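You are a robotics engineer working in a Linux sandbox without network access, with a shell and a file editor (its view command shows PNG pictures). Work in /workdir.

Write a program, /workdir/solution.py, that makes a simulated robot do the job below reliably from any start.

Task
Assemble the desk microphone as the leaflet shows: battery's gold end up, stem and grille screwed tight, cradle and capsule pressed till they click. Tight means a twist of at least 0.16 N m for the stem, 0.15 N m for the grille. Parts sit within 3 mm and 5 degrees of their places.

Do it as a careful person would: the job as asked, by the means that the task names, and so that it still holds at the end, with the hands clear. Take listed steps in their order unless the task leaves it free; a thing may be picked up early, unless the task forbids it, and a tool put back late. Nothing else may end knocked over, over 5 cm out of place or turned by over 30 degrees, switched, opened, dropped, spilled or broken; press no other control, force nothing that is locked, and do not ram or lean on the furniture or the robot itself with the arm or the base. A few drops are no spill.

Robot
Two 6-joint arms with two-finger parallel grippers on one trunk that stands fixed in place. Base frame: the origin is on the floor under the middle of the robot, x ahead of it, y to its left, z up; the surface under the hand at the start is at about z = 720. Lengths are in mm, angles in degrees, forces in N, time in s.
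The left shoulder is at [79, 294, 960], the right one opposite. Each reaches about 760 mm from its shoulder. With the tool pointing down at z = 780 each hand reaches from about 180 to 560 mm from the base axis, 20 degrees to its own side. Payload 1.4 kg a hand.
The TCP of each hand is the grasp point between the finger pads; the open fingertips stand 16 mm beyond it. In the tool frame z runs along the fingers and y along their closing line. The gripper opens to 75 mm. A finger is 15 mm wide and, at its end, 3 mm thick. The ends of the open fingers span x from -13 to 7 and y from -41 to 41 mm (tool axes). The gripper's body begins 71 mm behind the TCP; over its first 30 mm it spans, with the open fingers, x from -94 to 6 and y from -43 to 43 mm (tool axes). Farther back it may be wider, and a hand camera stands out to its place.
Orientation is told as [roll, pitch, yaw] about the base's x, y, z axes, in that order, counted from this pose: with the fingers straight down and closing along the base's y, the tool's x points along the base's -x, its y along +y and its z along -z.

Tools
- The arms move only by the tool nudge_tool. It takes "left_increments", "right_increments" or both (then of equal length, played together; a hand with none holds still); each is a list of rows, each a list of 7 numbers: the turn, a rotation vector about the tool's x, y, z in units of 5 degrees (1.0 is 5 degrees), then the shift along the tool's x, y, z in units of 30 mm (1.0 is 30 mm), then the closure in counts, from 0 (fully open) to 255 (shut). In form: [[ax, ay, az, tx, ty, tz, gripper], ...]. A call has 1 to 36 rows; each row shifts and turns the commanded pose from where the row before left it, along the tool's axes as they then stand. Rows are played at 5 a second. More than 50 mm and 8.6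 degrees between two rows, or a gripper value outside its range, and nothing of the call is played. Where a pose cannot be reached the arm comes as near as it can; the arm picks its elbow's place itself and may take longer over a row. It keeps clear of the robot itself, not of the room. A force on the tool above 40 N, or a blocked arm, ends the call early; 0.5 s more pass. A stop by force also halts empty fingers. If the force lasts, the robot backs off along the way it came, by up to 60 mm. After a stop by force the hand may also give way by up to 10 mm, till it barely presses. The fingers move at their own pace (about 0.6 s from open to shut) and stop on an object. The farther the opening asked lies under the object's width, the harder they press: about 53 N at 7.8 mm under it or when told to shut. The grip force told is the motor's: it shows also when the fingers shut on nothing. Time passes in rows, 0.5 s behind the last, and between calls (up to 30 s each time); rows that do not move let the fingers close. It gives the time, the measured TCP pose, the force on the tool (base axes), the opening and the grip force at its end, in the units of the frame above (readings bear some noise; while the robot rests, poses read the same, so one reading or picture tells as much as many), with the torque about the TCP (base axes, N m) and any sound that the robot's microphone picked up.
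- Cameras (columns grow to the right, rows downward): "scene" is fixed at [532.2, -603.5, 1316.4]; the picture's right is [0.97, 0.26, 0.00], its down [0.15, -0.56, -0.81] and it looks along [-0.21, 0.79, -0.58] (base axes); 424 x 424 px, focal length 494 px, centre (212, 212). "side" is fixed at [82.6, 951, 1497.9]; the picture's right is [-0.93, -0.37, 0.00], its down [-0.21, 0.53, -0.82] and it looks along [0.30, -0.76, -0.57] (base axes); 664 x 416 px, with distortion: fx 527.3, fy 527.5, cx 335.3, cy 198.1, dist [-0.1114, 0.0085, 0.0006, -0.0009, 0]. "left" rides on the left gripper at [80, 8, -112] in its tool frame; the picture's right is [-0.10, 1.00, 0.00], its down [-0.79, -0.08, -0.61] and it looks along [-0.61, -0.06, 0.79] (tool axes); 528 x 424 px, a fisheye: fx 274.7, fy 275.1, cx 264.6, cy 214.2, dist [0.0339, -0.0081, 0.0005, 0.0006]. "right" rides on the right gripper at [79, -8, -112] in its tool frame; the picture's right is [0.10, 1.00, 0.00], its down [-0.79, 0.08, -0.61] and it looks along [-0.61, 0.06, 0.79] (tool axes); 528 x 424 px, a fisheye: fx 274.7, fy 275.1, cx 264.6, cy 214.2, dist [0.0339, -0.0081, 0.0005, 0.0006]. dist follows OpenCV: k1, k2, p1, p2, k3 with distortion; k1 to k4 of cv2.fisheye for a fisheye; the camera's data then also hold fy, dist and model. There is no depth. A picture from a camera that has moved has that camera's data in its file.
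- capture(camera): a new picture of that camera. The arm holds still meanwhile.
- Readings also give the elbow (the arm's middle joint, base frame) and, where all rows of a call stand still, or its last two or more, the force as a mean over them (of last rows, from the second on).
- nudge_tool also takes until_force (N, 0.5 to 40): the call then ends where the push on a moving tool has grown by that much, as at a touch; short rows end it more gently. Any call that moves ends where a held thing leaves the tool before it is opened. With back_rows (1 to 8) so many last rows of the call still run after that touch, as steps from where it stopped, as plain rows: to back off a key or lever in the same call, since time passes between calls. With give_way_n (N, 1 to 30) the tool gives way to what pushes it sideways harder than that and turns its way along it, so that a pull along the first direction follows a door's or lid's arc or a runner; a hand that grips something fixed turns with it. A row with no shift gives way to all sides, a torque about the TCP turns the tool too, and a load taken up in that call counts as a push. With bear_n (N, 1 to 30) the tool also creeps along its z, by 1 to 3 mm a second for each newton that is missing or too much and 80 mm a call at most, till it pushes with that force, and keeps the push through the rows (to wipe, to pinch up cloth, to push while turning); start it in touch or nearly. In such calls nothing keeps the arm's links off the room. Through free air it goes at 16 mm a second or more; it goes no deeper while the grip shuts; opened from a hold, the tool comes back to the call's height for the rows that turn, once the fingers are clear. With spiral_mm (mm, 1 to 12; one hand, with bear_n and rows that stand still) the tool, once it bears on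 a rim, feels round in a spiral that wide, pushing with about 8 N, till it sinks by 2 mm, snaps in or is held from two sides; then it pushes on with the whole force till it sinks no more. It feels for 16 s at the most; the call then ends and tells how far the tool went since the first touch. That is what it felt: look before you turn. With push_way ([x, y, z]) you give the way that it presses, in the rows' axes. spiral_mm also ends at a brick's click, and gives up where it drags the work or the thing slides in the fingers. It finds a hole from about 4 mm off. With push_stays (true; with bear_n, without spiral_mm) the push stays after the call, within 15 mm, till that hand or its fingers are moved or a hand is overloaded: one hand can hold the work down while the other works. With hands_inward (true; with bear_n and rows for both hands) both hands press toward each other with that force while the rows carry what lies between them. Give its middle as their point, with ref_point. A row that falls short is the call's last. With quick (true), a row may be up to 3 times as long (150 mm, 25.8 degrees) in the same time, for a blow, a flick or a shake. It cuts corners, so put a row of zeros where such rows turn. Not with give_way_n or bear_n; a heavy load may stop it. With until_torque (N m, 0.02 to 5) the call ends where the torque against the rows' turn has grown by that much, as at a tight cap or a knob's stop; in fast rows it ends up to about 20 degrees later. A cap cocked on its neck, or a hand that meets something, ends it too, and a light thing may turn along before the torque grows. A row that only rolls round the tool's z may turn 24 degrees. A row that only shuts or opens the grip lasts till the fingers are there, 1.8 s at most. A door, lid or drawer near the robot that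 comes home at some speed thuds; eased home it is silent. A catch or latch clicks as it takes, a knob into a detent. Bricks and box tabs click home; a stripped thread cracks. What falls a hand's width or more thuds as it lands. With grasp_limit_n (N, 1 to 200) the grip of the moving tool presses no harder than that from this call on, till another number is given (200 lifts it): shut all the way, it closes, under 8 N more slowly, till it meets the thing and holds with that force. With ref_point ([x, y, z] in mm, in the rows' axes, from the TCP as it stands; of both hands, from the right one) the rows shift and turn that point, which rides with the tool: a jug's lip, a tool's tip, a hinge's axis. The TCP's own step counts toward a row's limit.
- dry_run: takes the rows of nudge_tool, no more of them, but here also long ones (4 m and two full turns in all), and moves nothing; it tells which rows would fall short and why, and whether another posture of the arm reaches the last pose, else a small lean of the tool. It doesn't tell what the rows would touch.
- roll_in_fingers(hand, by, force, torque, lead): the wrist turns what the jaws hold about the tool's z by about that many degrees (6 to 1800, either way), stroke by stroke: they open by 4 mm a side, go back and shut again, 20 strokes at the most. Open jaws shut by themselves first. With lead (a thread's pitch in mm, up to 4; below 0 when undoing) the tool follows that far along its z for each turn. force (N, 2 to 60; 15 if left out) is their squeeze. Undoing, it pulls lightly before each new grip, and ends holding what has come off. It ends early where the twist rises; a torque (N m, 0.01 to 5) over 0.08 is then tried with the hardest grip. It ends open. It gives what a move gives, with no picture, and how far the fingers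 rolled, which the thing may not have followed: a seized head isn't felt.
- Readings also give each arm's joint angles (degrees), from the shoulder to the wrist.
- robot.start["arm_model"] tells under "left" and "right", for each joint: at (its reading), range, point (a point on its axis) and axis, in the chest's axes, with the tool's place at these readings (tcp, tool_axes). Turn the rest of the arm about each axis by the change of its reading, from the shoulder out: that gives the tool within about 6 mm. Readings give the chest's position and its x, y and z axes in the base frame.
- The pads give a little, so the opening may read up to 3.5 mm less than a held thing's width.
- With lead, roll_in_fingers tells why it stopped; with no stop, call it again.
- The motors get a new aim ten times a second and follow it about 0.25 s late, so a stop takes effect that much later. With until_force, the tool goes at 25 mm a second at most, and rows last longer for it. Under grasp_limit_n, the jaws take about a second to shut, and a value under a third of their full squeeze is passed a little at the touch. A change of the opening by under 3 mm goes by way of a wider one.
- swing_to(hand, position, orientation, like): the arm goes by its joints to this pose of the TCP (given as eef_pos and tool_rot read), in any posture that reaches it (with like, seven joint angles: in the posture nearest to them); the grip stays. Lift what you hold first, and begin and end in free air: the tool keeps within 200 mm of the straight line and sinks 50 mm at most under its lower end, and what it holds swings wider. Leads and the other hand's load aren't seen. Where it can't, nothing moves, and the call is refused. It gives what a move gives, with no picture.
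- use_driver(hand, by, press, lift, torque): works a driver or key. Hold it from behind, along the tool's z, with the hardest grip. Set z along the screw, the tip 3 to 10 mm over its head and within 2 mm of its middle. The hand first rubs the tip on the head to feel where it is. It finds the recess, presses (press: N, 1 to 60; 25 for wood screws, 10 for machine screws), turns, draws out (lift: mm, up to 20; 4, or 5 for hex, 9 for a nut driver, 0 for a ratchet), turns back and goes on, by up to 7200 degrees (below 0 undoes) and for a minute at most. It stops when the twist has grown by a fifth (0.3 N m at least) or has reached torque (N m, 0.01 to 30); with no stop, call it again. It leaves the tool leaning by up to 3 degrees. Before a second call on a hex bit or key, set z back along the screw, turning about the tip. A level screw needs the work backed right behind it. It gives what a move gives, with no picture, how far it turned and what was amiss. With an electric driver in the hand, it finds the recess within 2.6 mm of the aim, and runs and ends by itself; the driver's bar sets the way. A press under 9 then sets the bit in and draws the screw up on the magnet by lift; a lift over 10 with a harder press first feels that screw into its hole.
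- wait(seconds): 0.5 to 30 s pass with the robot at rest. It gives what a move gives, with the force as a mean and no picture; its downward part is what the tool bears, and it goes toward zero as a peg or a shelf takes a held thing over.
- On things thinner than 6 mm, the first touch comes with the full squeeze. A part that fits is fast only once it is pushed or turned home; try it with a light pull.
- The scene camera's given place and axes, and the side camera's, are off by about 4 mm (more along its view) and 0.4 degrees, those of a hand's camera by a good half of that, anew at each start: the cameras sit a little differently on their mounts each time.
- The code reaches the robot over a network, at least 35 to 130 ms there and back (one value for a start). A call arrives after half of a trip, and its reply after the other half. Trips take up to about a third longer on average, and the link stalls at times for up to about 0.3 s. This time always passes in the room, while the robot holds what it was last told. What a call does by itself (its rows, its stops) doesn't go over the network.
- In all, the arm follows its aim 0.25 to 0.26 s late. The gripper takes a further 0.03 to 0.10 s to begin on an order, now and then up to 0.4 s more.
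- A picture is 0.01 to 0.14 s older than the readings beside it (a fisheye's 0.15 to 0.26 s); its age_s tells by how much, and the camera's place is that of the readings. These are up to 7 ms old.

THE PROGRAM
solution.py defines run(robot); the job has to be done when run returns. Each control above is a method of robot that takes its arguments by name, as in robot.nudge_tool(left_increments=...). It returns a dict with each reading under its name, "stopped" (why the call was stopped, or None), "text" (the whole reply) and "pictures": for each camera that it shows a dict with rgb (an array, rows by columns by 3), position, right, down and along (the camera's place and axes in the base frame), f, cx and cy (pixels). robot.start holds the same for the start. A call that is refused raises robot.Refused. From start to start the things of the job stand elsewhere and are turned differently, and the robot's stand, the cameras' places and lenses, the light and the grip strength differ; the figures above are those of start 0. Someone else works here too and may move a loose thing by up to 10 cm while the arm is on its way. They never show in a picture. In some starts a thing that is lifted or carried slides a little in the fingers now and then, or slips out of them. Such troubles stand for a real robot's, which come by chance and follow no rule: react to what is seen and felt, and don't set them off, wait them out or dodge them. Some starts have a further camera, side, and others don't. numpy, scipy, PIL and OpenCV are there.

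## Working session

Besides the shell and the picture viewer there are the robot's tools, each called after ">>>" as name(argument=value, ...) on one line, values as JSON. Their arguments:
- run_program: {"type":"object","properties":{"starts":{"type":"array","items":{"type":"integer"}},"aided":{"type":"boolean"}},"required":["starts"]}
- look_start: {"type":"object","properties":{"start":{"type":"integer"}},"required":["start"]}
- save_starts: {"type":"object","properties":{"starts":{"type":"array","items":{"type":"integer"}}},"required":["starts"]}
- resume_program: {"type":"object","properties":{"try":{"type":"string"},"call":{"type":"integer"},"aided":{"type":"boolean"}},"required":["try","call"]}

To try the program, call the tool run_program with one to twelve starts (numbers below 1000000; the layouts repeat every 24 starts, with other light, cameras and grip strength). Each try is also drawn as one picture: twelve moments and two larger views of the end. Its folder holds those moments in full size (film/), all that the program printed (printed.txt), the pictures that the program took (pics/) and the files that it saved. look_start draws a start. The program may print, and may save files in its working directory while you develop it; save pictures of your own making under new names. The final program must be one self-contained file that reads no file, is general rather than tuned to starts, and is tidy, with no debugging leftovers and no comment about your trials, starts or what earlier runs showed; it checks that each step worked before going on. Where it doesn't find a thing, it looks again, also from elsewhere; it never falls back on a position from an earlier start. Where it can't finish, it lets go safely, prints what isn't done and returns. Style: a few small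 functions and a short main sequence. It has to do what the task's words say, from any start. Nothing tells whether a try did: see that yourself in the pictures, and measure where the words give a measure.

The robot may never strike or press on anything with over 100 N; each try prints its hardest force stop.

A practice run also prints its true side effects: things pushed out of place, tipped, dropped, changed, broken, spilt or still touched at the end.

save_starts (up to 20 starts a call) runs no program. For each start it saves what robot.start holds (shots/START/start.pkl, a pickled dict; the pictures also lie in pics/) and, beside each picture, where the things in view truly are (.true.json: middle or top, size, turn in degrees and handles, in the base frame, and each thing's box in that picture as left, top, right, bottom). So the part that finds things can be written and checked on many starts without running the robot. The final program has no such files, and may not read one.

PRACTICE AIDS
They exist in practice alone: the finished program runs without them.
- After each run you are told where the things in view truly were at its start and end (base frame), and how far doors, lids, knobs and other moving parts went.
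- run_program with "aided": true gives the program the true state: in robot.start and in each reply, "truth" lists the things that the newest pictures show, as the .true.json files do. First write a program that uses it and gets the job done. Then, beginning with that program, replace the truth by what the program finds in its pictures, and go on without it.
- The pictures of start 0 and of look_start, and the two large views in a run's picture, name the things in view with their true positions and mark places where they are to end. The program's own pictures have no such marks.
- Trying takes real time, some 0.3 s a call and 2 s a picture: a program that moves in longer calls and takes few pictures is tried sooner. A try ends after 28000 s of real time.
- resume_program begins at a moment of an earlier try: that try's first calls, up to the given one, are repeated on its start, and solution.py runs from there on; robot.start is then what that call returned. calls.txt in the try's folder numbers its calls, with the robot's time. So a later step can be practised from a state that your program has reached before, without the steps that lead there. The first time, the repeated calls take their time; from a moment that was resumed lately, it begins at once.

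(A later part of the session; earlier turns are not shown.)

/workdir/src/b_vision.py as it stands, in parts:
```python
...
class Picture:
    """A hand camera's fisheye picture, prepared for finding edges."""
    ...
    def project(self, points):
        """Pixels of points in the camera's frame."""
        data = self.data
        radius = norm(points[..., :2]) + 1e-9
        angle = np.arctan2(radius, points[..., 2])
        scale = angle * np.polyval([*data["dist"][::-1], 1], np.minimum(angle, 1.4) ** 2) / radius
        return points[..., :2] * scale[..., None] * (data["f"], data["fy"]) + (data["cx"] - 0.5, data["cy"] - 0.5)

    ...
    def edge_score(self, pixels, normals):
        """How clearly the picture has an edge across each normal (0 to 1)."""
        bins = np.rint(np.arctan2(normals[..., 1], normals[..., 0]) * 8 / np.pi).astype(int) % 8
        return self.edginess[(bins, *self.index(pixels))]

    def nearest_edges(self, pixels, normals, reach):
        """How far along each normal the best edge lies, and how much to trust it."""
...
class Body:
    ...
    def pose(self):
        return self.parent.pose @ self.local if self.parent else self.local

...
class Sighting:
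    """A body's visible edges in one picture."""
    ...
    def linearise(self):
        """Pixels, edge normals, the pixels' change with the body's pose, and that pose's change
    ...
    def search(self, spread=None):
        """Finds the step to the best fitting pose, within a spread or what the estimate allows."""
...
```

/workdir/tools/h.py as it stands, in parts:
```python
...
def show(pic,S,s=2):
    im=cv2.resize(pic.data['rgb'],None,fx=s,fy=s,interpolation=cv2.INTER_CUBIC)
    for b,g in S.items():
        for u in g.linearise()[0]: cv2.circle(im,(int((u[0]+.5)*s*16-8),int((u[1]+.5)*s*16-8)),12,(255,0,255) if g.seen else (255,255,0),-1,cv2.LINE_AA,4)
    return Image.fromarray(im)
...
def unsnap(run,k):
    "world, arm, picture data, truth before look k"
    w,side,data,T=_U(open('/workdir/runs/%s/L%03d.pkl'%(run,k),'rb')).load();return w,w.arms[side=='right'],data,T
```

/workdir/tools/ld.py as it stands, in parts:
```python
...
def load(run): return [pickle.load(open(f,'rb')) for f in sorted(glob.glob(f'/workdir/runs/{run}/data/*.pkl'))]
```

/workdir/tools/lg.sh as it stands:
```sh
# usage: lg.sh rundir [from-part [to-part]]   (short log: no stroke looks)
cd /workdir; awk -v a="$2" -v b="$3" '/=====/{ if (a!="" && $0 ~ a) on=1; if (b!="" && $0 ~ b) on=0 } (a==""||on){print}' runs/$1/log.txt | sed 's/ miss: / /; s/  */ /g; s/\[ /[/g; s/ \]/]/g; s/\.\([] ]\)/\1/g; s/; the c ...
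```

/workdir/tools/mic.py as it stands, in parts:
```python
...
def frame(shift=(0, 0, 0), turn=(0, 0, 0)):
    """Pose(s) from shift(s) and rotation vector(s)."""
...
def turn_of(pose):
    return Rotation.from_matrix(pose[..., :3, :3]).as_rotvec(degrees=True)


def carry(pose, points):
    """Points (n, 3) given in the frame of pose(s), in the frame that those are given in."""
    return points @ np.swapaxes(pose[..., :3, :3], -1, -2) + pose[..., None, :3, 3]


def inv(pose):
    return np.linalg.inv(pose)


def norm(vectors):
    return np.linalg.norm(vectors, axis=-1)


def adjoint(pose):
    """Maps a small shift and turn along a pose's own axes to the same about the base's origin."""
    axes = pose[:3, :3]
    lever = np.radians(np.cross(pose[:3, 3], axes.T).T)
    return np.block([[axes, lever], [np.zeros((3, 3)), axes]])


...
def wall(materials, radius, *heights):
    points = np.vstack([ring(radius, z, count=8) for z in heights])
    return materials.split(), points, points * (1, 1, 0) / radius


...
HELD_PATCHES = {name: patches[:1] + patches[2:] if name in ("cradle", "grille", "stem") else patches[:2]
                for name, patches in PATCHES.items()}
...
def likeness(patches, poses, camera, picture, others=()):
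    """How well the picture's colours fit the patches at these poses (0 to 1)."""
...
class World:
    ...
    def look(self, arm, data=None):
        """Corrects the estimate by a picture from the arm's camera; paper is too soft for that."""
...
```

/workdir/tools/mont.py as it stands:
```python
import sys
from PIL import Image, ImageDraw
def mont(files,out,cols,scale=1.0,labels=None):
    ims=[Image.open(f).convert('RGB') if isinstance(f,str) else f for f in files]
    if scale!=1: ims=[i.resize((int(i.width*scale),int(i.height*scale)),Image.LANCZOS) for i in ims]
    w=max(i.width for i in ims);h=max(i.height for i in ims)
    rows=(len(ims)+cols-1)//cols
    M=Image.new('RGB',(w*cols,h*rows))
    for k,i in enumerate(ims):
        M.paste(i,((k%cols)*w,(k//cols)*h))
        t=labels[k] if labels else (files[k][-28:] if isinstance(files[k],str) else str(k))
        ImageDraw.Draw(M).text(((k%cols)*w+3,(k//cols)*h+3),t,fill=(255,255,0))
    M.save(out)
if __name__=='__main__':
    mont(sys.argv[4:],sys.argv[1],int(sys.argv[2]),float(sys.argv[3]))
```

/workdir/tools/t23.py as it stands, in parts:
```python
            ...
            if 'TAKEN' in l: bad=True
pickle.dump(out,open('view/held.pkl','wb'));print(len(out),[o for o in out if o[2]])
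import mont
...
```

View /workdir/view/m.png

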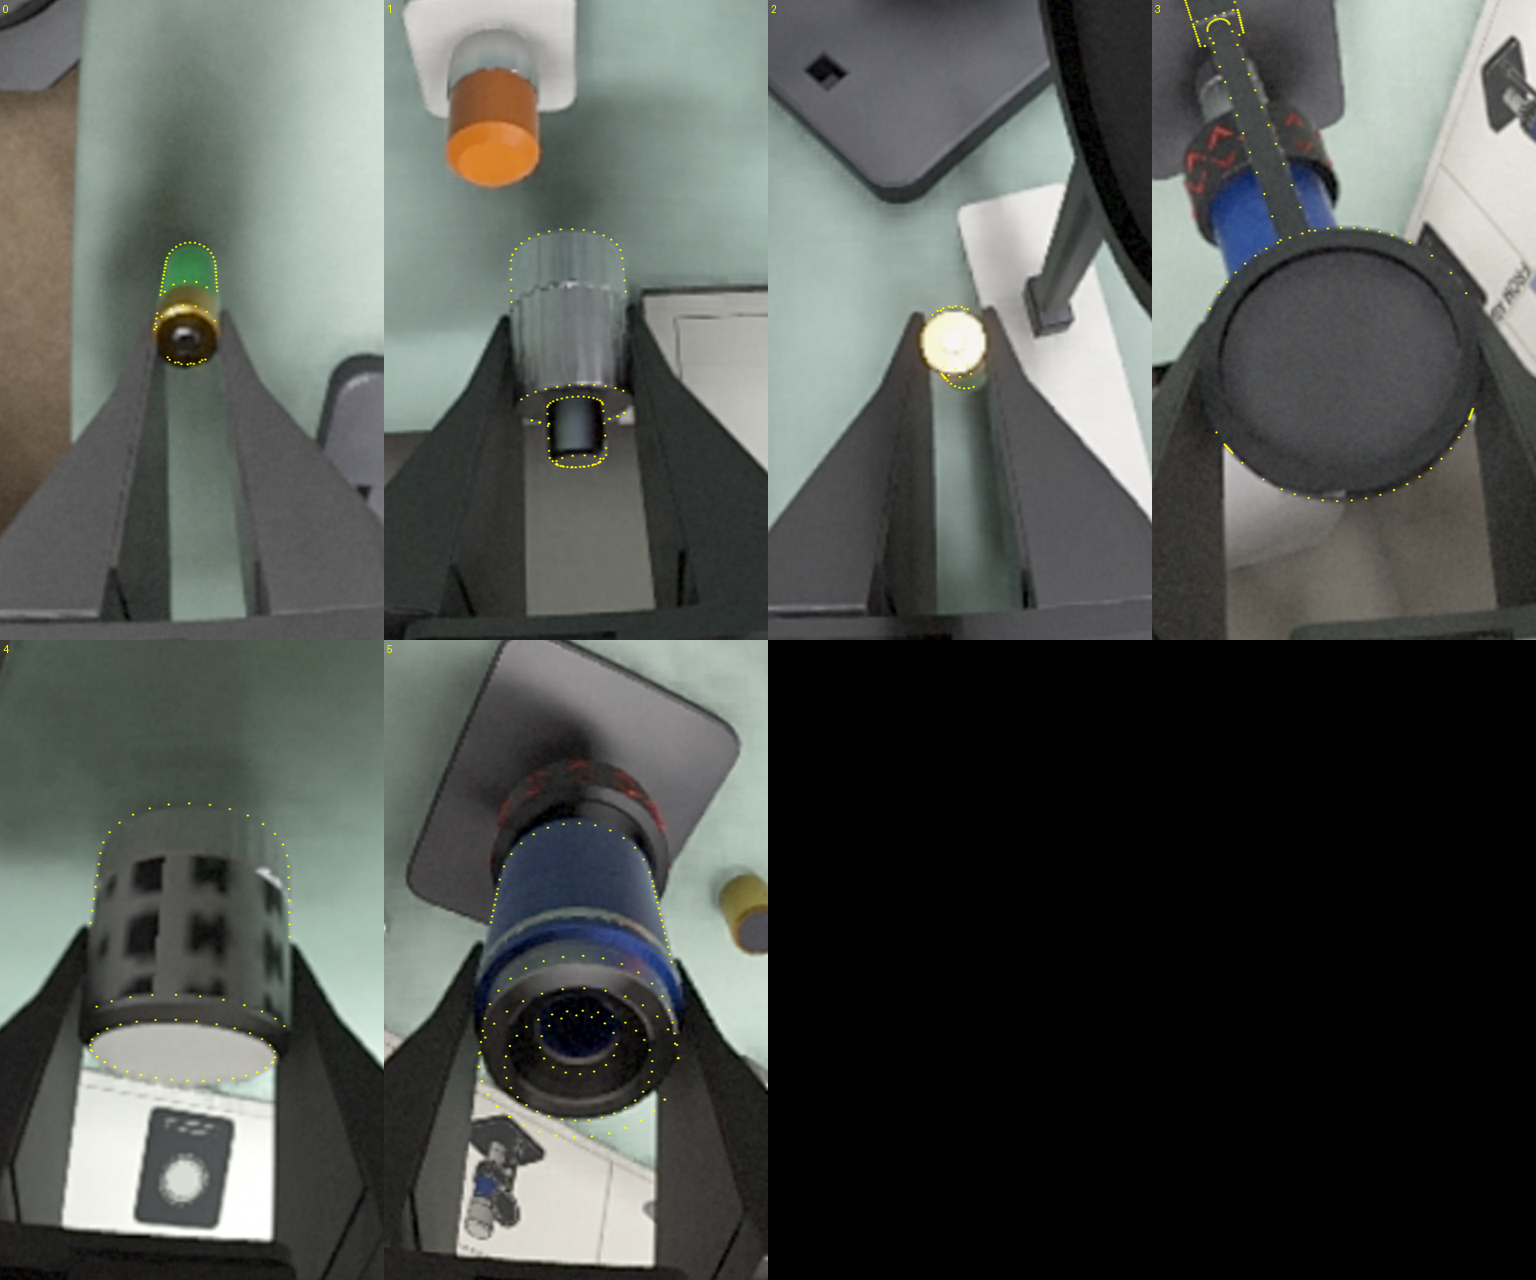

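```bash
cd /workdir && cat > tools/t24.py <<'EOF'
from h import *
HP=dict(HELD_PATCHES)
HP['battery']=[wall('green',6.9,5,15,25),wall('gold',6.9,37,44)]
def fit(arm,pic,local,widths,others):
    body,kept=arm.held,arm.held.local
    r=(0,0,0,0,0)
    for width in widths:
        body.local=local
        s=Sighting(body,arm.camera,pic,others)
        if len(s.points)>=14:
            s.search(adjoint(inv(local))*(width,.3,width,.3,1.3*width,.3))
            local=local@frame(*np.split(s.step,2))
    body.local=local
    s=Sighting(body,arm.camera,pic,others)
    if len(s.points)>=14:
        px,n,_,_=s.linearise();e=pic.edge_score(px,n);wt=.1+n[:,1]**2
        off,tr=pic.nearest_edges(px,n,2);q=tr.clip(0,.3)/.3*(abs(off)<.8)
        r=(e.mean(),e@wt/wt.sum(),q@wt/wt.sum(),likeness(HP[body.name],arm.pose@local,arm.camera,pic,arm.hand),len(px))
    body.local=kept
    return r,local
def err(local,true):
    d=inv(true)@local;return np.r_[norm(d[:2,3]),d[2,3],np.degrees(np.arccos(min(1,d[2,2])))]
R=[];rng=np.random.default_rng(1);t0=time.time()
L=pickle.load(open('view/held.pkl','rb'))
for run,k,t in L[int(sys.argv[1])::2]:
    if (run[-2:],k)==('85',34): continue
    w,arm,data,T=unsnap(run,k);pic=Picture(data);body=arm.held;true=body.local;down=-arm.pose[2,:3]*(1,0,1)
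    others=arm.hand+w.known
    for mode in range(3):
        d,a=[(0,0),(rng.uniform(2,7),rng.uniform(-8,8)),(rng.uniform(5,20),rng.uniform(-20,20))][mode]
        body.local=inv(frame(d*down,a*Y))@true
        p,pl=fit(arm,pic,body.local,[.7],others)
        H=[]
        for depth in (0,10,20):
            for turn in (-15,0,15):
                r,l=fit(arm,pic,frame(depth*down,turn*Y)@body.local,(3.5,1),others);m=l@inv(body.local)
                H.append((*r,*err(l,true),norm(m[:3,3]),norm(turn_of(m))))
        R.append((run,k,body.name,mode,np.r_[p,err(pl,true)],np.array(H)))
pickle.dump(R,open('view/held_%s.pkl'%sys.argv[1],'wb'));print(time.time()-t0)
EOF
(tools/py tools/t24.py 0 & tools/py tools/t24.py 1; wait)
```

```text
93.09485030174255
97.38938546180725
```

```bash
cd /workdir && cat > tools/t25.py <<'EOF'
from h import *
R=sum([pickle.load(open('view/held_%d.pkl'%i,'rb')) for i in (0,1)],[])
np.set_printoptions(precision=2)
for nm,wv in (('plain',(1,0,0,0)),('plain+col',(1,0,0,1)),('wt',(0,1,0,0)),('q',(0,0,1,0)),('wt+q',(0,.5,.5,0)),('all3',(.4,.3,.3,0)),('all3+.3col',(.4,.3,.3,.3)),('pl+wt',(.5,.5,0,0))):
    wv=np.array(wv)
    M={m:[] for m in range(3)}
    for run,k,n,mode,p,H in R:
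        s=H[:,:4]@wv-0.002*(H[:,8]+.5*H[:,9]);b=s.argmax()
        M[mode].append((s[b]-p[:4]@wv,p[:4]@wv,*H[b,5:8],*p[5:8]))
    M={m:np.array(v) for m,v in M.items()}
    z=M[0];far=(z[:,2]>2)|(abs(z[:,3])>3)|(z[:,4]>4)
    print(nm,'unslid: wrong-best %d margins'%far.sum(),np.sort(z[far,0])[-6:],'present pct',np.percentile(z[:,1],[0,2,10,50]))
    for m in (1,2):
        z=M[m];good=(z[:,2]<2.5)&(abs(z[:,3])<3)&(z[:,4]<5);need=(z[:,5]>2)|(abs(z[:,6])>3)|(z[:,7]>4)
        print('   mode',m,'need',need.sum(),'best good %.2f'%good[need].mean(),'margin>.1/.15/.2/.25',[round((z[need,0]>t).mean(),2) for t in(.1,.15,.2,.25)],'present pct',np.percentile(z[need,1],[50,90,98]))
EOF
tools/py tools/t25.py
```

```text
plain unslid: wrong-best 61 margins [0.08 0.1  0.13 0.13 0.15 0.2 ] present pct [0.46 0.51 0.58 0.69]
   mode 1 need 182 best good 0.73 margin>.1/.15/.2/.25 [np.float64(0.48), np.float64(0.38), np.float64(0.29), np.float64(0.21)] present pct [0.54 0.72 0.77]
   mode 2 need 253 best good 0.77 margin>.1/.15/.2/.25 [np.float64(0.94), np.float64(0.91), np.float64(0.85), np.float64(0.76)] present pct [0.34 0.48 0.65]
plain+col unslid: wrong-best 73 margins [0.09 0.09 0.11 0.12 0.13 0.14] present pct [0.7  0.79 0.95 1.24]
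   mode 1 need 182 best good 0.69 margin>.1/.15/.2/.25 [np.float64(0.58), np.float64(0.37), np.float64(0.29), np.float64(0.23)] present pct [1.06 1.31 1.42]
   mode 2 need 253 best good 0.76 margin>.1/.15/.2/.25 [np.float64(0.95), np.float64(0.89), np.float64(0.84), np.float64(0.76)] present pct [0.74 1.08 1.22]
wt unslid: wrong-best 64 margins [0.08 0.1  0.14 0.16 0.2  0.22] present pct [0.38 0.42 0.57 0.7 ]
   mode 1 need 182 best good 0.73 margin>.1/.15/.2/.25 [np.float64(0.56), np.float64(0.44), np.float64(0.36), np.float64(0.3)] present pct [0.52 0.72 0.79]
   mode 2 need 253 best good 0.75 margin>.1/.15/.2/.25 [np.float64(0.96), np.float64(0.94), np.float64(0.88), np.float64(0.82)] present pct [0.28 0.46 0.66]
q unslid: wrong-best 60 margins [0.3  0.31 0.37 0.38 0.42 0.45] present pct [0.29 0.39 0.49 0.72]
   mode 1 need 182 best good 0.77 margin>.1/.15/.2/.25 [np.float64(0.88), np.float64(0.82), np.float64(0.75), np.float64(0.66)] present pct [0.35 0.59 0.74]
   mode 2 need 253 best good 0.75 margin>.1/.15/.2/.25 [np.float64(1.0), np.float64(0.98), np.float64(0.98), np.float64(0.96)] present pct [0.17 0.32 0.46]
wt+q unslid: wrong-best 60 margins [0.18 0.18 0.19 0.21 0.24 0.31] present pct [0.39 0.44 0.53 0.7 ]
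   mode 1 need 182 best good 0.80 margin>.1/.15/.2/.25 [np.float64(0.81), np.float64(0.7), np.float64(0.57), np.float64(0.51)] present pct [0.44 0.63 0.75]
   mode 2 need 253 best good 0.75 margin>.1/.15/.2/.25 [np.float64(0.98), np.float64(0.98), np.float64(0.97), np.float64(0.92)] present pct [0.23 0.37 0.54]
all3 unslid: wrong-best 57 margins [0.14 0.14 0.16 0.16 0.18 0.23] present pct [0.45 0.48 0.55 0.69]
   mode 1 need 182 best good 0.77 margin>.1/.15/.2/.25 [np.float64(0.74), np.float64(0.57), np.float64(0.46), np.float64(0.32)] present pct [0.47 0.65 0.74]
   mode 2 need 253 best good 0.77 margin>.1/.15/.2/.25 [np.float64(0.98), np.float64(0.98), np.float64(0.93), np.float64(0.87)] present pct [0.26 0.41 0.59]
all3+.3col unslid: wrong-best 50 margins [0.12 0.13 0.13 0.14 0.16 0.21] present pct [0.58 0.65 0.71 0.86]
   mode 1 need 182 best good 0.81 margin>.1/.15/.2/.25 [np.float64(0.74), np.float64(0.58), np.float64(0.48), np.float64(0.32)] present pct [0.62 0.83 0.92]
   mode 2 need 253 best good 0.81 margin>.1/.15/.2/.25 [np.float64(0.98), np.float64(0.97), np.float64(0.95), np.float64(0.86)] present pct [0.4  0.56 0.76]
pl+wt unslid: wrong-best 62 margins [0.07 0.12 0.13 0.15 0.17 0.2 ] present pct [0.44 0.46 0.57 0.69]
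   mode 1 need 182 best good 0.74 margin>.1/.15/.2/.25 [np.float64(0.53), np.float64(0.41), np.float64(0.32), np.float64(0.27)] present pct [0.54 0.72 0.78]
   mode 2 need 253 best good 0.77 margin>.1/.15/.2/.25 [np.float64(0.96), np.float64(0.93), np.float64(0.86), np.float64(0.8)] present pct [0.29 0.46 0.66]
```

```bash
cd /workdir && cat > tools/t26.py <<'EOF'
# crops round a thing in look overlays: t26.py thing dz size run:k ...
from h import *
import mont
ims=[];lab=[];name,dz,size=sys.argv[1],float(sys.argv[2]),int(sys.argv[3])
for a in sys.argv[4:]:
    run,k=a.split(':');k=int(k);run=run if '_' in run else '046_start'+run
    w,arm,data,T=unsnap(run,k);pic,S=w.look(arm,data)
    d=dict(data);d['rgb']=(255*(data['rgb']/255.)**.6).astype('uint8');pic.data=d
    u=pic.project(carry(inv(arm.camera.pose)@w.things[name].pose,np.array([[0,0,dz]])))[0]
    s=int(round(480/size));u=(u+.5)*s
    ims.append(show(pic,S,s).crop((int(u[0]-240),int(u[1]-240),int(u[0]+240),int(u[1]+240))));lab.append(a)
mont.mont(ims,'view/m.png',4,1,lab)
EOF
grep -n "doesn't go in" -B2 runs/046_start{74,77,80}/log.txt | grep -B2 shield | sed 's/  */ /g' | cut -c1-210; tools/py tools/t26.py shield 15 96 79:92 79:95 79:99 79:102
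```

```text
runs/046_start74/log.txt-228-846 look111 l slide 1.36/1.39 [-12. 9. 6.] shie 0.61/0.59 miss: true [ 2. -0.9] z20 tilt1 yaw-68 | est [ 0.6 -0.5] z21.5 tilt0
runs/046_start74/log.txt-229-851 press p24 h17 19.5/0 18.8/3 18.7/4 18.7/5 18.0/9 off [-2. 1.5] lag [ -4.8 2.6 -16.7]
runs/046_start74/log.txt:230:shield: it doesn't go in
--
runs/046_start77/log.txt-209-722 look97 l slide 1.28/1.28 [-1. 0. 0.] shie 0.53/0.61 miss: true [-0.9 -0.4] z20 tilt0 yaw-112 | est [-0.8 -0.5] z22.2 tilt1
runs/046_start77/log.txt-210-726 press p1 h-112 19.7/2 19.8/4 19.6/4 19.1/10 off [-2.4 2. ] lag [ -5.4 5.3 -13.2]
runs/046_start77/log.txt:211:shield: it doesn't go in
--
runs/046_start80/log.txt-246-885 look119 l slide 1.25/1.26 [-1. 0. 1.] shie 0.49/0.47 miss: true [ 4.9 -7.1] z15 tilt6 yaw-46 | est [-1.1 0. ] z19.4 tilt1
runs/046_start80/log.txt-247-889 press p15 h-45 18.7/-0 18.4/3 18.5/5 17.8/8 off [ 1.5 -0.9] lag [ 4.4 -2.3 -12. ]
runs/046_start80/log.txt:248:shield: it doesn't go in
--
runs/046_start80/log.txt-253-912 look124 l settle 0.6/0.1 slide 1.26/1.26 [-2. 6. 2.] shie 0.51/0.53 miss: true [ 3.9 -5.1] z19 tilt5 yaw-46 | est [-1.8 1.5] z23.8 tilt1
runs/046_start80/log.txt-254-915 press p15 h-45 20.3/2 19.9/3 19.2/8 off [ 0.6 -1.4] lag [ 2.4 -3. -7. ]
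runs/046_start80/log.txt:255:shield: it doesn't go in
--
runs/046_start80/log.txt-261-939 look129 l slide 1.25/1.25 [-1. 3. 2.] shie 0.49/0.47 miss:stem true [ 6.9 -8.1] z15 tilt6 yaw-46 | est [-0.7 0.5] z21.5 tilt2
runs/046_start80/log.txt-262-942 press p16 h-45 21.1/2 20.3/3 20.2/7 off [ 1.3 -2.4] lag [ 4.2 -5.3 -8.5]
runs/046_start80/log.txt:263:shield: it doesn't go in
```

View /workdir/view/m.png

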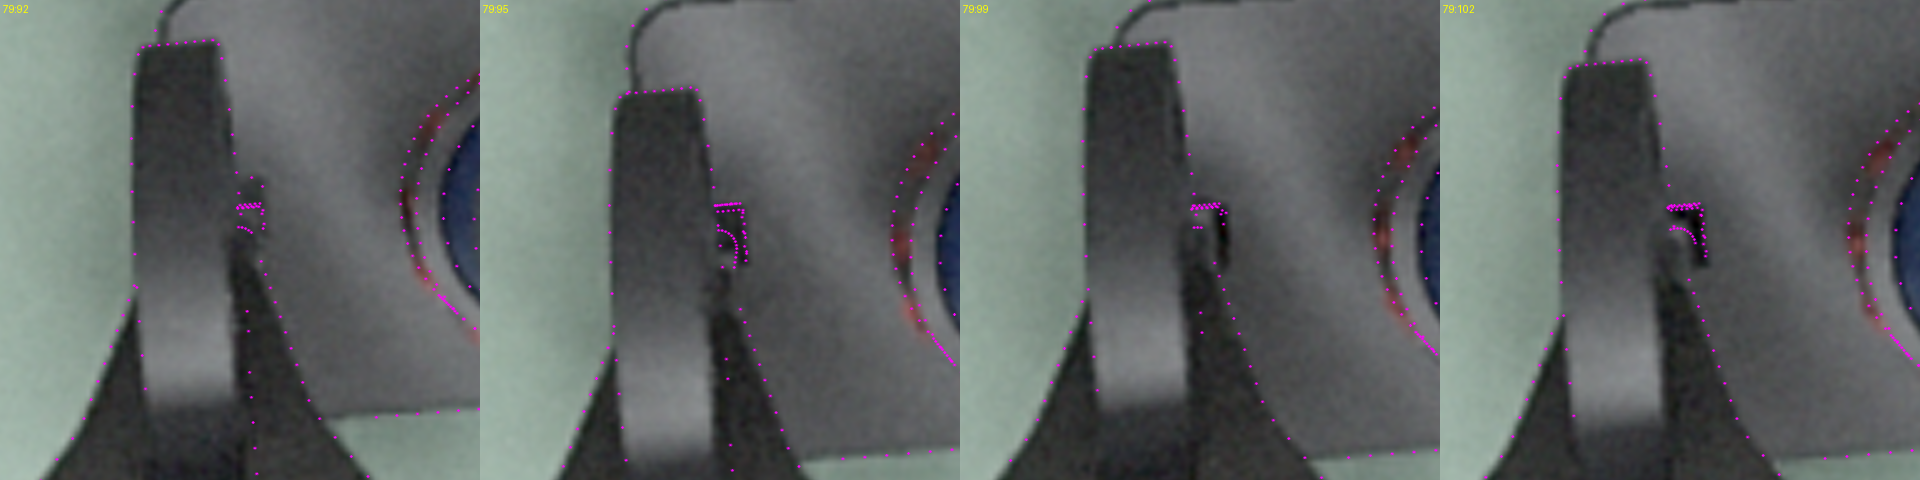

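```bash
cd /workdir && W=220 sh tools/lg.sh 046_start85 grille | head -62
```

```text
419 ===== grille t=0 foot [379 -112 0 102 0]
419 plan 0.89 right p0 h115 z36 w44
425 look60 r gril 0.64/0.71 true [491 -162 0 169 0] est [483.4 -169.6 0]
430 look61 r gril 0.62/0.70 true [491 -162 0 169 0] est [483.4 -169.7 0]
434 reached r p0 h115 [0.1 0.5 0.1] [-0.1 -0 0.1] push 0.7
435 held w42.5
438 look62 r slide 1.27/1.27 [-0 -1 0] gril 0.68/0.87 true [490 -162 17 169 1] est [483.1 -170.3 19.5]
443 look63 r slide 1.30/1.33 [-1 1 -1] gril 0.67/0.77 true [0.2 0.4] z192 tilt1 yaw25 | est [-0.5 1] z193.3 tilt1
447 look64 r slide 1.31/1.33 [-0 1 -1] gril 0.66/0.77 true [0.2 0.4] z188 tilt1 yaw25 | est [-0.7 0.7] z188.5 tilt0
454 look65 r slide 1.32/1.34 [-1 1 -0] gril 0.68/0.76 true [0.2 0.4] z179 tilt1 yaw25 | est [-0.3 0.9] z179.5 tilt0
469 press p0 h-29 176.6/0 172.1/-0 169.7/1 165.8/1 163.2/1 157.5/0 154.5/2 149.5/1 146.0/1 142.3/0 138.2/2 136.6/2 136.4/2 136.2/5 136.1/8 off [-0.1 0.4] lag [-1.5 1.1 -10.8]
469 press p0 h-29 off [-0.1 0.4] lag [-1.5 1.1 -10.8]
474 look66 r gril 0.59/0.80 true [0.2 0.4] z136 tilt0 yaw25 | est [-0.3 1] z137.6 tilt0
474 screw right p0 135..-35 angle 1822
480 look67 r settle 0.6/0.1 gril 0.67/0.76 true [0.2 0.4] z136 tilt0 yaw25 | est [-0.2 0.8] z137.1 tilt0
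485 look68 r gril 0.67/0.76 true [0.2 0.4] z136 tilt0 yaw25 | est [-0.2 0.7] z137.0 tilt0
490 reached r p0 h135 [0.4 0.1 1.4] [0.1 -0.1 0.1] push 0.2
496 stroke 169 T[-21 5 5] F[1.8 0.5 6.5] foot [379 -112 0 102 0] body [59 0]
498 look69 r gril 0.69/0.83 true [0.2 0.4] z136 tilt0 yaw-144 | est [-0.1 0.6] z136.5 tilt0
504 stroke 169 T[-20 4 7] F[2.6 0.5 6.5] foot [379 -112 0 102 0] body [54 0]
506 look70 r gril 0.67/0.81 true [0.2 0.4] z136 tilt0 yaw46 | est [-0.2 0.4] z136.3 tilt0
512 stroke 169 T[-21 6 7] F[2.6 0 5.8] foot [379 -112 0 102 0] body [51 0]
514 look71 r gril 0.66/0.80 true [0.2 -0.6] z135 tilt0 yaw-123 | est [-0.2 0.3] z136.1 tilt0
520 stroke 169 T[-23 8 5] F[1.4 0.2 5.8] foot [379 -112 0 102 0] body [48 0]
522 look72 r settle 0.4/0.0 gril 0.67/0.84 true [0.2 0.4] z135 tilt0 yaw67 | est [-0.2 0.2] z135.5 tilt1
528 stroke 170 T[-27 5 7] F[1.9 0 7] foot [379 -112 0 102 0] body [45 0]
530 look73 r settle 0.5/0.2 gril 0.65/0.78 true [0.2 0.4] z134 tilt0 yaw-102 | est [-0.2 0.2] z135.1 tilt0
536 stroke 170 T[-21 8 10] F[3.8 0.8 6.1] foot [379 -112 0 102 0] body [41 0]
538 look74 r gril 0.67/0.82 true [0.2 0.4] z134 tilt0 yaw87 | est [-0.2 0.2] z135.0 tilt0
544 stroke 169 T[-23 13 10] F[3 -0.4 6.7] foot [379 -112 0 102 0] body [-68 0]
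546 look75 r gril 0.66/0.80 true [0.2 0.4] z134 tilt0 yaw-82 | est [-0.2 0.2] z134.6 tilt0
552 stroke 169 T[-19 19 7] F[2.2 -0.2 9.3] foot [379 -112 0 102 0] body [126 0]
554 look76 r gril 0.66/0.81 true [0.2 -0.6] z134 tilt0 yaw109 | est [-0.3 0.1] z134.7 tilt1
560 stroke 169 T[-21 4 18] F[-1.3 -1.7 5.8] foot [379 -112 0 102 0] body [-44 0]
562 look77 r settle 0.5/0.1 gril 0.67/0.74 true [0.2 -0.6] z134 tilt0 yaw-61 | est [-0.3 0.1] z134.4 tilt1
568 stroke 169 T[-24 11 17] F[-0.4 -2.2 7.4] foot [379 -112 0 102 0] body [146 0]
570 look78 r settle 1.4/0.2 gril 0.67/0.81 true [0.2 -0.6] z134 tilt0 yaw129 | est [-0.3 -0] z134.5 tilt1
576 stroke 169 T[-8 9 11] F[-1.1 -1.9 5.1] foot [379 -112 0 102 0] body [-23 0]
578 look79 r settle 0.7/0.3 gril 0.67/0.77 true [0.2 -0.6] z133 tilt0 yaw-41 | est [-0.4 -0] z134.4 tilt0
590 look80 l gril 0.73/0.49 miss:crad true [0.2 -0.6] z134 tilt0 yaw-41 | est [-0.5 0.1] z134.2 tilt0
594 look81 l settle 0.4/0.1 gril 0.78/0.65 miss:crad,stem true [0.2 -0.6] z134 tilt0 yaw-41 | est [-0.5 0.2] z134.2 tilt0
599 reached l p72 h10 [-0.3 0 -0.2] [0.2 0.1 -0.1] push 0.4
600 screw right p0 30..-10 angle 600
605 look82 r gril 0.68/0.81 true [0.2 -1.6] z133 tilt0 yaw-41 | est [-0.2 -0.2] z134.1 tilt1
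610 look83 r settle 0.9/0.0 gril 0.78/0.88 true [0.2 -1.6] z133 tilt0 yaw-41 | est [-0.1 -0.2] z134.1 tilt1
617 reached r p0 h29 [-0.8 1.9 -0.1] [-0.5 -0.2 1.3] push 1.3
 [620] stopped in row 17 (right hand): the torque grew by the amount asked
622 stroke slow 20 STOP T[-3 6 1] F[0.6 -0.2 -0.4] foot [379 -112 0 102 0] body [-24 1]
624 look84 r settle 0.4/0.1 gril 0.81/0.84 true [-0.8 -0.6] z133 tilt1 yaw-61 | est [-0.2 -0.1] z134.0 tilt1
632 look85 l gril 0.78/0.61 miss:stem true [0.2 -0.6] z133 tilt0 yaw-61 | est [-0.8 -0] z133.5 tilt0
632 ===== shield t=0 foot [379 -112 0 102 0]
632 plan 0.77 left p40 h-92 z156 w8
638 look86 l shie 0.27/0.15! miss:body,crad,gril,stem true [458 86 2 -90 6] est [445.2 85.5 3.4]
638 MOVED shield [450 91 4 -90 0] [458 86 2 -90 6]
640 look87 l shie 0.29/0.10! miss:crad,gril,stem true [458 86 2 -90 6] est [445.3 85.4 3.4]
645 look88 l shie 0.23/0.04! miss:body,crad,gril,stem true [462 82 1 -91 10] est [445.4 85.3 3.4]
645 MOVED shield [458 86 2 -90 6] [462 82 1 -91 10]
647 look89 l shie 0.24/0.05! miss:body,crad,gril,stem true [462 82 2 -91 10] est [445.4 85.3 3.4]
649 look90 l shie 0.34/0.29! miss:foot,hold,crad,gril,stem true [462 82 2 -91 10] est [445.4 85.3 3.4]
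657 reached l p39 h-91 [-0.1 -0.4 -0.5] [-0.1 1.1 -1.1] push 2.7
shield: the fingers haven't got hold of the shield
shield: the left arm has fallen short
```

```bash
cd /workdir && W=220 sh tools/lg.sh 046_start76 grille shield | tail -n +10 | head -44; echo; W=200 sh tools/lg.sh 046_start75 stem cradle | grep -v "search" | tail -n +9 | head -50
```

```text
453 look65 r slide 1.07/1.09 [-0 0 -0] gril 0.73/0.86 true [0.4 -0.1] z179 tilt0 yaw29 | est [-0.1 0.6] z178.9 tilt0
467 press p13 h42 175.4/-2 171.4/1 169.6/0 165.7/1 161.7/0 158.8/0 155.2/0 151.0/-0 147.5/0 144.2/0 141.2/4 136.6/2 136.4/4 136.3/6 off [0.1 0.2] lag [-0.3 -0.1 -10]
467 press p13 h42 off [0.1 0.2] lag [-0.3 -0.1 -10]
472 look66 r gril 0.71/0.81 true [0.4 -0.1] z136 tilt0 yaw29 | est [0.1 0.2] z136.4 tilt0
472 screw right p0 155..-15 angle 1376
477 look67 r gril 0.64/0.74 true [0.4 -0.1] z136 tilt0 yaw29 | est [-0 -0.1] z137.0 tilt0
482 look68 r settle 0.6/0.1 gril 0.65/0.82 true [0.4 -0.1] z136 tilt0 yaw29 | est [0 -0.1] z137.0 tilt0
488 reached r p-0 h155 [0.5 -0.1 1.3] [0.1 0.5 0.3] push 0.4
494 stroke 169 T[-7 5 6] F[4 1.5 5] foot [353 -30 0 -29 0] body [44 0]
496 look69 r settle 1.2/0.2 gril 0.61/0.74 true [0.4 -1.1] z136 tilt0 yaw-140 | est [0.1 -0.3] z136.9 tilt0
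502 stroke 170 T[-9 2 4] F[-5.2 -3.5 3.4] foot [353 -30 0 -29 0] body [40 0]
504 look70 r gril 0.59/0.66 true [-0.6 -1.1] z136 tilt0 yaw51 | est [0.1 -0.4] z137.0 tilt1
510 stroke 170 T[-1 1 9] F[-6.3 -4.7 2.8] foot [353 -30 0 -29 0] body [35 0]
512 look71 r gril 0.58/0.70 true [-0.6 -1.1] z135 tilt0 yaw-119 | est [0 -0.4] z136.5 tilt0
518 stroke 169 T[8 4 6] F[2.1 -0.6 4.4] foot [353 -30 0 -29 0] body [30 0]
520 look72 r gril 0.59/0.70 true [-0.6 -0.1] z135 tilt0 yaw71 | est [-0.1 -0.3] z136.5 tilt0
526 stroke 169 T[-5 8 8] F[4.7 3.2 5.1] foot [353 -30 0 -29 0] body [26 0]
528 look73 r settle 1.3/0.2 gril 0.59/0.68 true [-0.6 -0.1] z134 tilt0 yaw-99 | est [-0.1 -0.2] z135.9 tilt1
534 stroke 169 T[-1 -2 1] F[-7.8 -5.5 2.3] foot [353 -30 0 -29 0] body [22 0]
536 look74 r gril 0.60/0.74 true [-0.6 -0.1] z134 tilt0 yaw91 | est [-0.1 -0.2] z135.4 tilt1
542 stroke 169 T[-4 7 8] F[1.2 0.1 3.1] foot [353 -30 0 -29 0] body [-84 0]
544 look75 r gril 0.61/0.78 true [0.4 -0.1] z134 tilt0 yaw-78 | est [0 -0.3] z134.8 tilt1
550 stroke 169 T[1 1 9] F[3 2.6 3.6] foot [353 -30 0 -29 0] body [107 0]
552 look76 r settle 1.0/0.1 gril 0.60/0.67 true [-0.6 -0.1] z134 tilt0 yaw111 | est [-0.2 -0.3] z134.8 tilt1
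558 stroke 169 T[-1 10 11] F[6.4 5.7 4.7] foot [353 -30 0 -29 0] body [-63 0]
560 look77 r gril 0.60/0.75 true [0.4 -0.1] z134 tilt0 yaw-58 | est [-0.2 -0.3] z134.7 tilt1
grille: the right arm has no clear way
564 screw right p0 135..-35 angle 663
569 look78 r gril 0.67/0.75 true [0.4 -0.1] z134 tilt0 yaw-58 | est [-0.2 -0.2] z134.6 tilt1
574 look79 r gril 0.67/0.77 true [0.4 -0.1] z134 tilt0 yaw-58 | est [-0.2 -0.2] z134.6 tilt1
581 reached r p-0 h134 [1.6 -1.5 0.3] [0.2 0.1 1.3] push 0.3
587 stroke 169 T[-8 0 3] F[2.3 1.9 4.7] foot [353 -30 0 -29 0] body [127 0]
589 look80 r gril 0.71/0.83 true [0.4 -0.1] z134 tilt0 yaw131 | est [-0.2 -0.1] z134.4 tilt1
595 stroke 169 T[5 -3 6] F[1 1.3 3.7] foot [353 -30 0 -29 0] body [-41 0]
597 look81 r gril 0.72/0.83 true [0.4 -0.1] z134 tilt0 yaw-37 | est [-0.2 -0.1] z134.1 tilt1
603 stroke 169 T[-4 -10 9] F[1.2 2.2 4.6] foot [353 -30 0 -29 0] body [150 0]
605 look82 r settle 0.8/0.1 gril 0.69/0.77 true [0.4 -0.1] z134 tilt0 yaw153 | est [-0.3 -0.2] z134.0 tilt1
611 stroke 168 T[-7 3 8] F[3 2.5 5.3] foot [353 -30 0 -29 0] body [-17 0]
613 look83 r gril 0.72/0.78 true [0.4 -1.1] z134 tilt0 yaw-14 | est [-0.3 -0.4] z134.1 tilt1
622 look84 r settle 0.6/0.1 gril 0.72/0.44 miss:crad true [0.4 -1.1] z134 tilt0 yaw-14 | est [-0.3 -0.3] z134.2 tilt1
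627 look85 r gril 0.80/0.83 miss:crad true [0.4 -1.1] z134 tilt0 yaw-14 | est [-0.3 -0.2] z134.1 tilt1
635 creep short [-5.5 -0.1 1.5] q [63.3 32.5 35.7 -103.8 -67.9 -51.1] 117.7/1 113.6/1 111.1/2 108.3/1 106.0/1 106.1/1 106.1/1 106.0/1 F [0.2 -0.3 0.7]
grille: the fingers don't get round the body
638 screw right p0 130..-40 angle 450

 30 look7 l slide 0.99/0.96 [-1 1 1] stem 0.66/0.81 true [0.6 0.6] z44 tilt1 yaw19 | est [0.3 0.3] z43.9 tilt1
 35 look8 l slide 0.92/0.94 [-0 0 -0] stem 0.64/0.79 true [-0.4 0.6] z36 tilt0 yaw19 | est [0.1 0.3] z36.1 tilt1
 41 press p34 h-64 31.7/-0 27.3/-2 23.9/-2 23.7/4 23.7/8 23.4/12 off [-0.1 0.6] lag [-0.6 0.2 -9]
 41 press p34 h-64 off [-0.1 0.6] lag [-0.6 0.2 -9]
 46 look9 l stem 0.66/0.81 true [-0.4 0.6] z24 tilt0 yaw18 | est [0.2 -0] z23.9 tilt0
 46 screw left p0 65..-105 angle 2600
 52 look10 l settle 1.1/0.1 stem 0.57/0.51 true [-0.4 0.6] z24 tilt0 yaw18 | est [0.1 0.2] z24.0 tilt0
 57 look11 l settle 0.5/0.1 stem 0.46/0.40 true [-0.4 0.6] z24 tilt0 yaw18 | est [0.1 0.2] z24.1 tilt0
 61 reached l p-0 h65 [0.4 0.4 -0.7] [0.1 0.1 0.2] push 0.4
 67 stroke 170 T[21 9 8] F[1.7 -4 6.5] foot [321 85 0 -125 0] 
 69 look12 l settle 0.4/0.1 stem 0.34/0.29! true [-0.4 0.6] z24 tilt0 yaw-152 | est [0.1 0.2] z24.0 tilt0
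 75 stroke 170 T[-8 -13 1] F[-0.6 -2.1 6.5] foot [320 86 0 -125 0] 
 77 look13 l settle 0.9/0.2 stem 0.36/0.28! true [0.6 -0.4] z23 tilt0 yaw39 | est [0.1 0.2] z24.0 tilt0
 83 stroke 170 T[29 3 5] F[0.9 -4.4 6.5] foot [320 86 0 -125 0] 
 85 look14 l settle 0.4/0.1 stem 0.35/0.24! true [0.6 -0.4] z22 tilt0 yaw-132 | est [0.1 0.2] z24.0 tilt0
 91 stroke 170 T[-12 -4 7] F[-1.8 -2.5 7.4] foot [320 86 0 -125 0] 
 93 look15 l settle 0.6/0.0 stem 0.34/0.25! true [0.6 -0.4] z21 tilt0 yaw59 | est [0.1 0.2] z24.0 tilt0
 99 stroke 170 T[7 4 10] F[0.8 -4.5 7] foot [320 86 0 -125 0] 
101 look16 l stem 0.36/0.32 true [0.6 -0.4] z21 tilt0 yaw-113 | est [-0.1 -0.3] z22.8 tilt1
107 stroke 170 T[-12 -26 8] F[-3.7 -0.1 7.5] foot [320 86 0 -125 0] 
109 look17 l stem 0.38/0.42 true [0.6 -0.4] z20 tilt0 yaw75 | est [-0.2 -0.5] z22.7 tilt1
115 stroke 170 T[-15 -40 7] F[-3.7 -1.1 6.5] foot [320 86 0 -125 0] 
117 look18 l stem 0.35/0.25! true [0.6 -0.4] z19 tilt0 yaw-96 | est [-0.2 -0.5] z22.7 tilt1
123 stroke 170 T[-25 -45 6] F[-2.3 -2.6 6.8] foot [320 86 0 -125 0] 
125 look19 l stem 0.35/0.31 true [0.6 -0.4] z19 tilt0 yaw92 | est [-0.2 -0.6] z21.3 tilt1
 [128] stopped in row 14 (left hand): the torque grew by the amount asked
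130 stroke 82 STOP T[-2 5 -13] F[2.5 -1.6 0.8] foot [320 86 0 -124 0] 
132 look20 l stem 0.34/0.33 true [-0.5 -0.6] z18 tilt0 yaw10 | est [-0.3 -0.6] z21.0 tilt2
 [135] stopped in row 8 (left hand): the torque grew by the amount asked
137 stroke slow 7 STOP T[-36 -52 17] F[0.5 -0.5 -0.5] foot [320 85 0 -124 0] 
139 look21 l stem 0.34/0.29! true [-0.5 0.4] z18 tilt0 yaw5 | est [-0.3 -0.6] z21.0 tilt2
stem: it hasn't come tight on its seat
141 screw left p0 45..-125 angle 2600
146 look22 l stem 0.62/0.57 true [-0.5 0.4] z18 tilt0 yaw5 | est [-0.5 -0.6] z20.8 tilt2
151 look23 l stem 0.53/0.49 true [-0.5 0.4] z18 tilt0 yaw5 | est [-0.6 -0.7] z21.0 tilt2
155 reached l p1 h45 [0.4 -0.4 -0.8] [0.6 -0.7 0.2] push 0.6
 [158] stopped in row 3 (left hand): the torque grew by the amount asked
160 stroke 4 STOP T[-2 31 -4] F[6.6 -2.4 0] foot [320 85 0 -124 0] 
162 look24 l stem 0.40/0.35 true [-0.5 0.4] z18 tilt0 yaw9 | est [-0.7 -0.7] z21.1 tilt2
 [165] stopped in row 8 (left hand): the torque grew by the amount asked
167 stroke slow 6 STOP T[-33 -43 8] F[1.2 -0.3 -0.1] foot [320 85 0 -123 0] 
169 look25 l stem 0.36/0.30! true [-0.6 0.3] z18 tilt0 yaw5 | est [-0.7 -0.7] z21.1 tilt2
stem: it hasn't come tight on its seat
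172 screw left p0 15..-155 angle 2600
177 look26 l stem 0.61/0.62 true [-0.6 0.3] z18 tilt0 yaw5 | est [-0.6 -0.2] z19.9 tilt1
182 look27 l settle 0.5/0.0 stem 0.60/0.58 true [-0.6 0.3] z18 tilt0 yaw5 | est [-0.6 -0.2] z19.8 tilt1
187 reached l p1 h15 [-0.3 -0.1 0.2] [0.1 -0.9 0.2] push 1.4
 [190] stopped in row 2 (left hand): the torque grew by the amount asked
192 stroke 1 STOP T[1 0 -10] F[3 -1.9 0.1] foot [320 85 0 -123 0] 
194 look28 l settle 1.1/0.2 stem 0.50/0.51 true [-0.6 0.3] z18 tilt0 yaw6 | est [-0.7 -0] z19.5 tilt1
```

```bash
cd /workdir && W=200 sh tools/lg.sh 046_start85 shield | tail -n +14 | grep -v search | head -24; grep END runs/046_start85/log.txt; cd runs/046_start85; ../../tools/py ../../tools/mont.py ../../view/m.png 3 0.55 o085.jpg o086.jpg o088.jpg o090.jpg o091.jpg o092.jpg
```

```text
668 look91 r settle 0.5/0.1 shie 0.25/0.13! true [461 79 3 -91 11] est [445.4 85.3 3.4]
673 look92 r shie 0.27/0.21! true [461 79 3 -91 11] est [445.4 85.3 3.4]
675 look93 r shie 0.22/0.13! true [461 79 3 -91 11] est [445.4 85.3 3.4]
681 reached r p40 h88 [-0.3 -0.6 -0.3] [0.2 -0.4 -0] push 2.3
shield: the fingers haven't got hold of the shield
shield: the shield is nowhere to be seen
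shield: the shield is nowhere to be seen
shield: the shield is nowhere to be seen
shield: the shield is nowhere to be seen
shield: the shield is nowhere to be seen
shield: the shield is nowhere to be seen
shield: the shield is nowhere to be seen
shield: the shield is nowhere to be seen
shield: the shield is nowhere to be seen
Stopped: the shield can't be fitted
Not done: shield
END stem true [0.2 -0.6] z18 tilt0 yaw179 | est [-0 -0.1] z17.7 tilt0
END cradle true [0.2 -0.6] z54 tilt0 yaw116 | est [-0.1 0.1] z54.2 tilt1
END body true [-165.8 517.4] z194 tilt70 yaw-65 | est [0.1 0.2] z70.3 tilt0
END battery true [-143.8 518.4] z224 tilt70 yaw-73 | est [-0.3 0.7] z104.7 tilt1
END capsule true [-122.8 519.4] z231 tilt70 yaw19 | est [-0 0.5] z135.3 tilt1
END sleeve true [-117.8 519.4] z224 tilt70 yaw-43 | est [0.3 0.3] z141.0 tilt0
END grille true [-118.8 519.4] z218 tilt70 yaw-83 | est [-0.7 -0] z133.5 tilt0
END shield true [34.5 184.3] z2 tilt9 yaw-90 | est [27.1 194.1] z0.0 tilt0
END stem true [ 0.2 -0.6] z18 tilt0 yaw179 | est [-0.  -0.1] z17.7 tilt0
END cradle true [ 0.2 -0.6] z54 tilt0 yaw116 | est [-0.1  0.1] z54.2 tilt1
END body true [-165.8  517.4] z194 tilt70 yaw-65 | est [0.1 0.2] z70.3 tilt0
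END battery true [-143.8  518.4] z224 tilt70 yaw-73 | est [-0.3  0.7] z104.7 tilt1
END capsule true [-122.8  519.4] z231 tilt70 yaw19 | est [-0.   0.5] z135.3 tilt1
END sleeve true [-117.8  519.4] z224 tilt70 yaw-43 | est [0.3 0.3] z141.0 tilt0
END grille true [-118.8  519.4] z218 tilt70 yaw-83 | est [-0.7 -0. ] z133.5 tilt0
END shield true [ 34.5 184.3] z2 tilt9 yaw-90 | est [ 27.1 194.1] z0.0 tilt0
END grille-body 342 stem-foot 77
```

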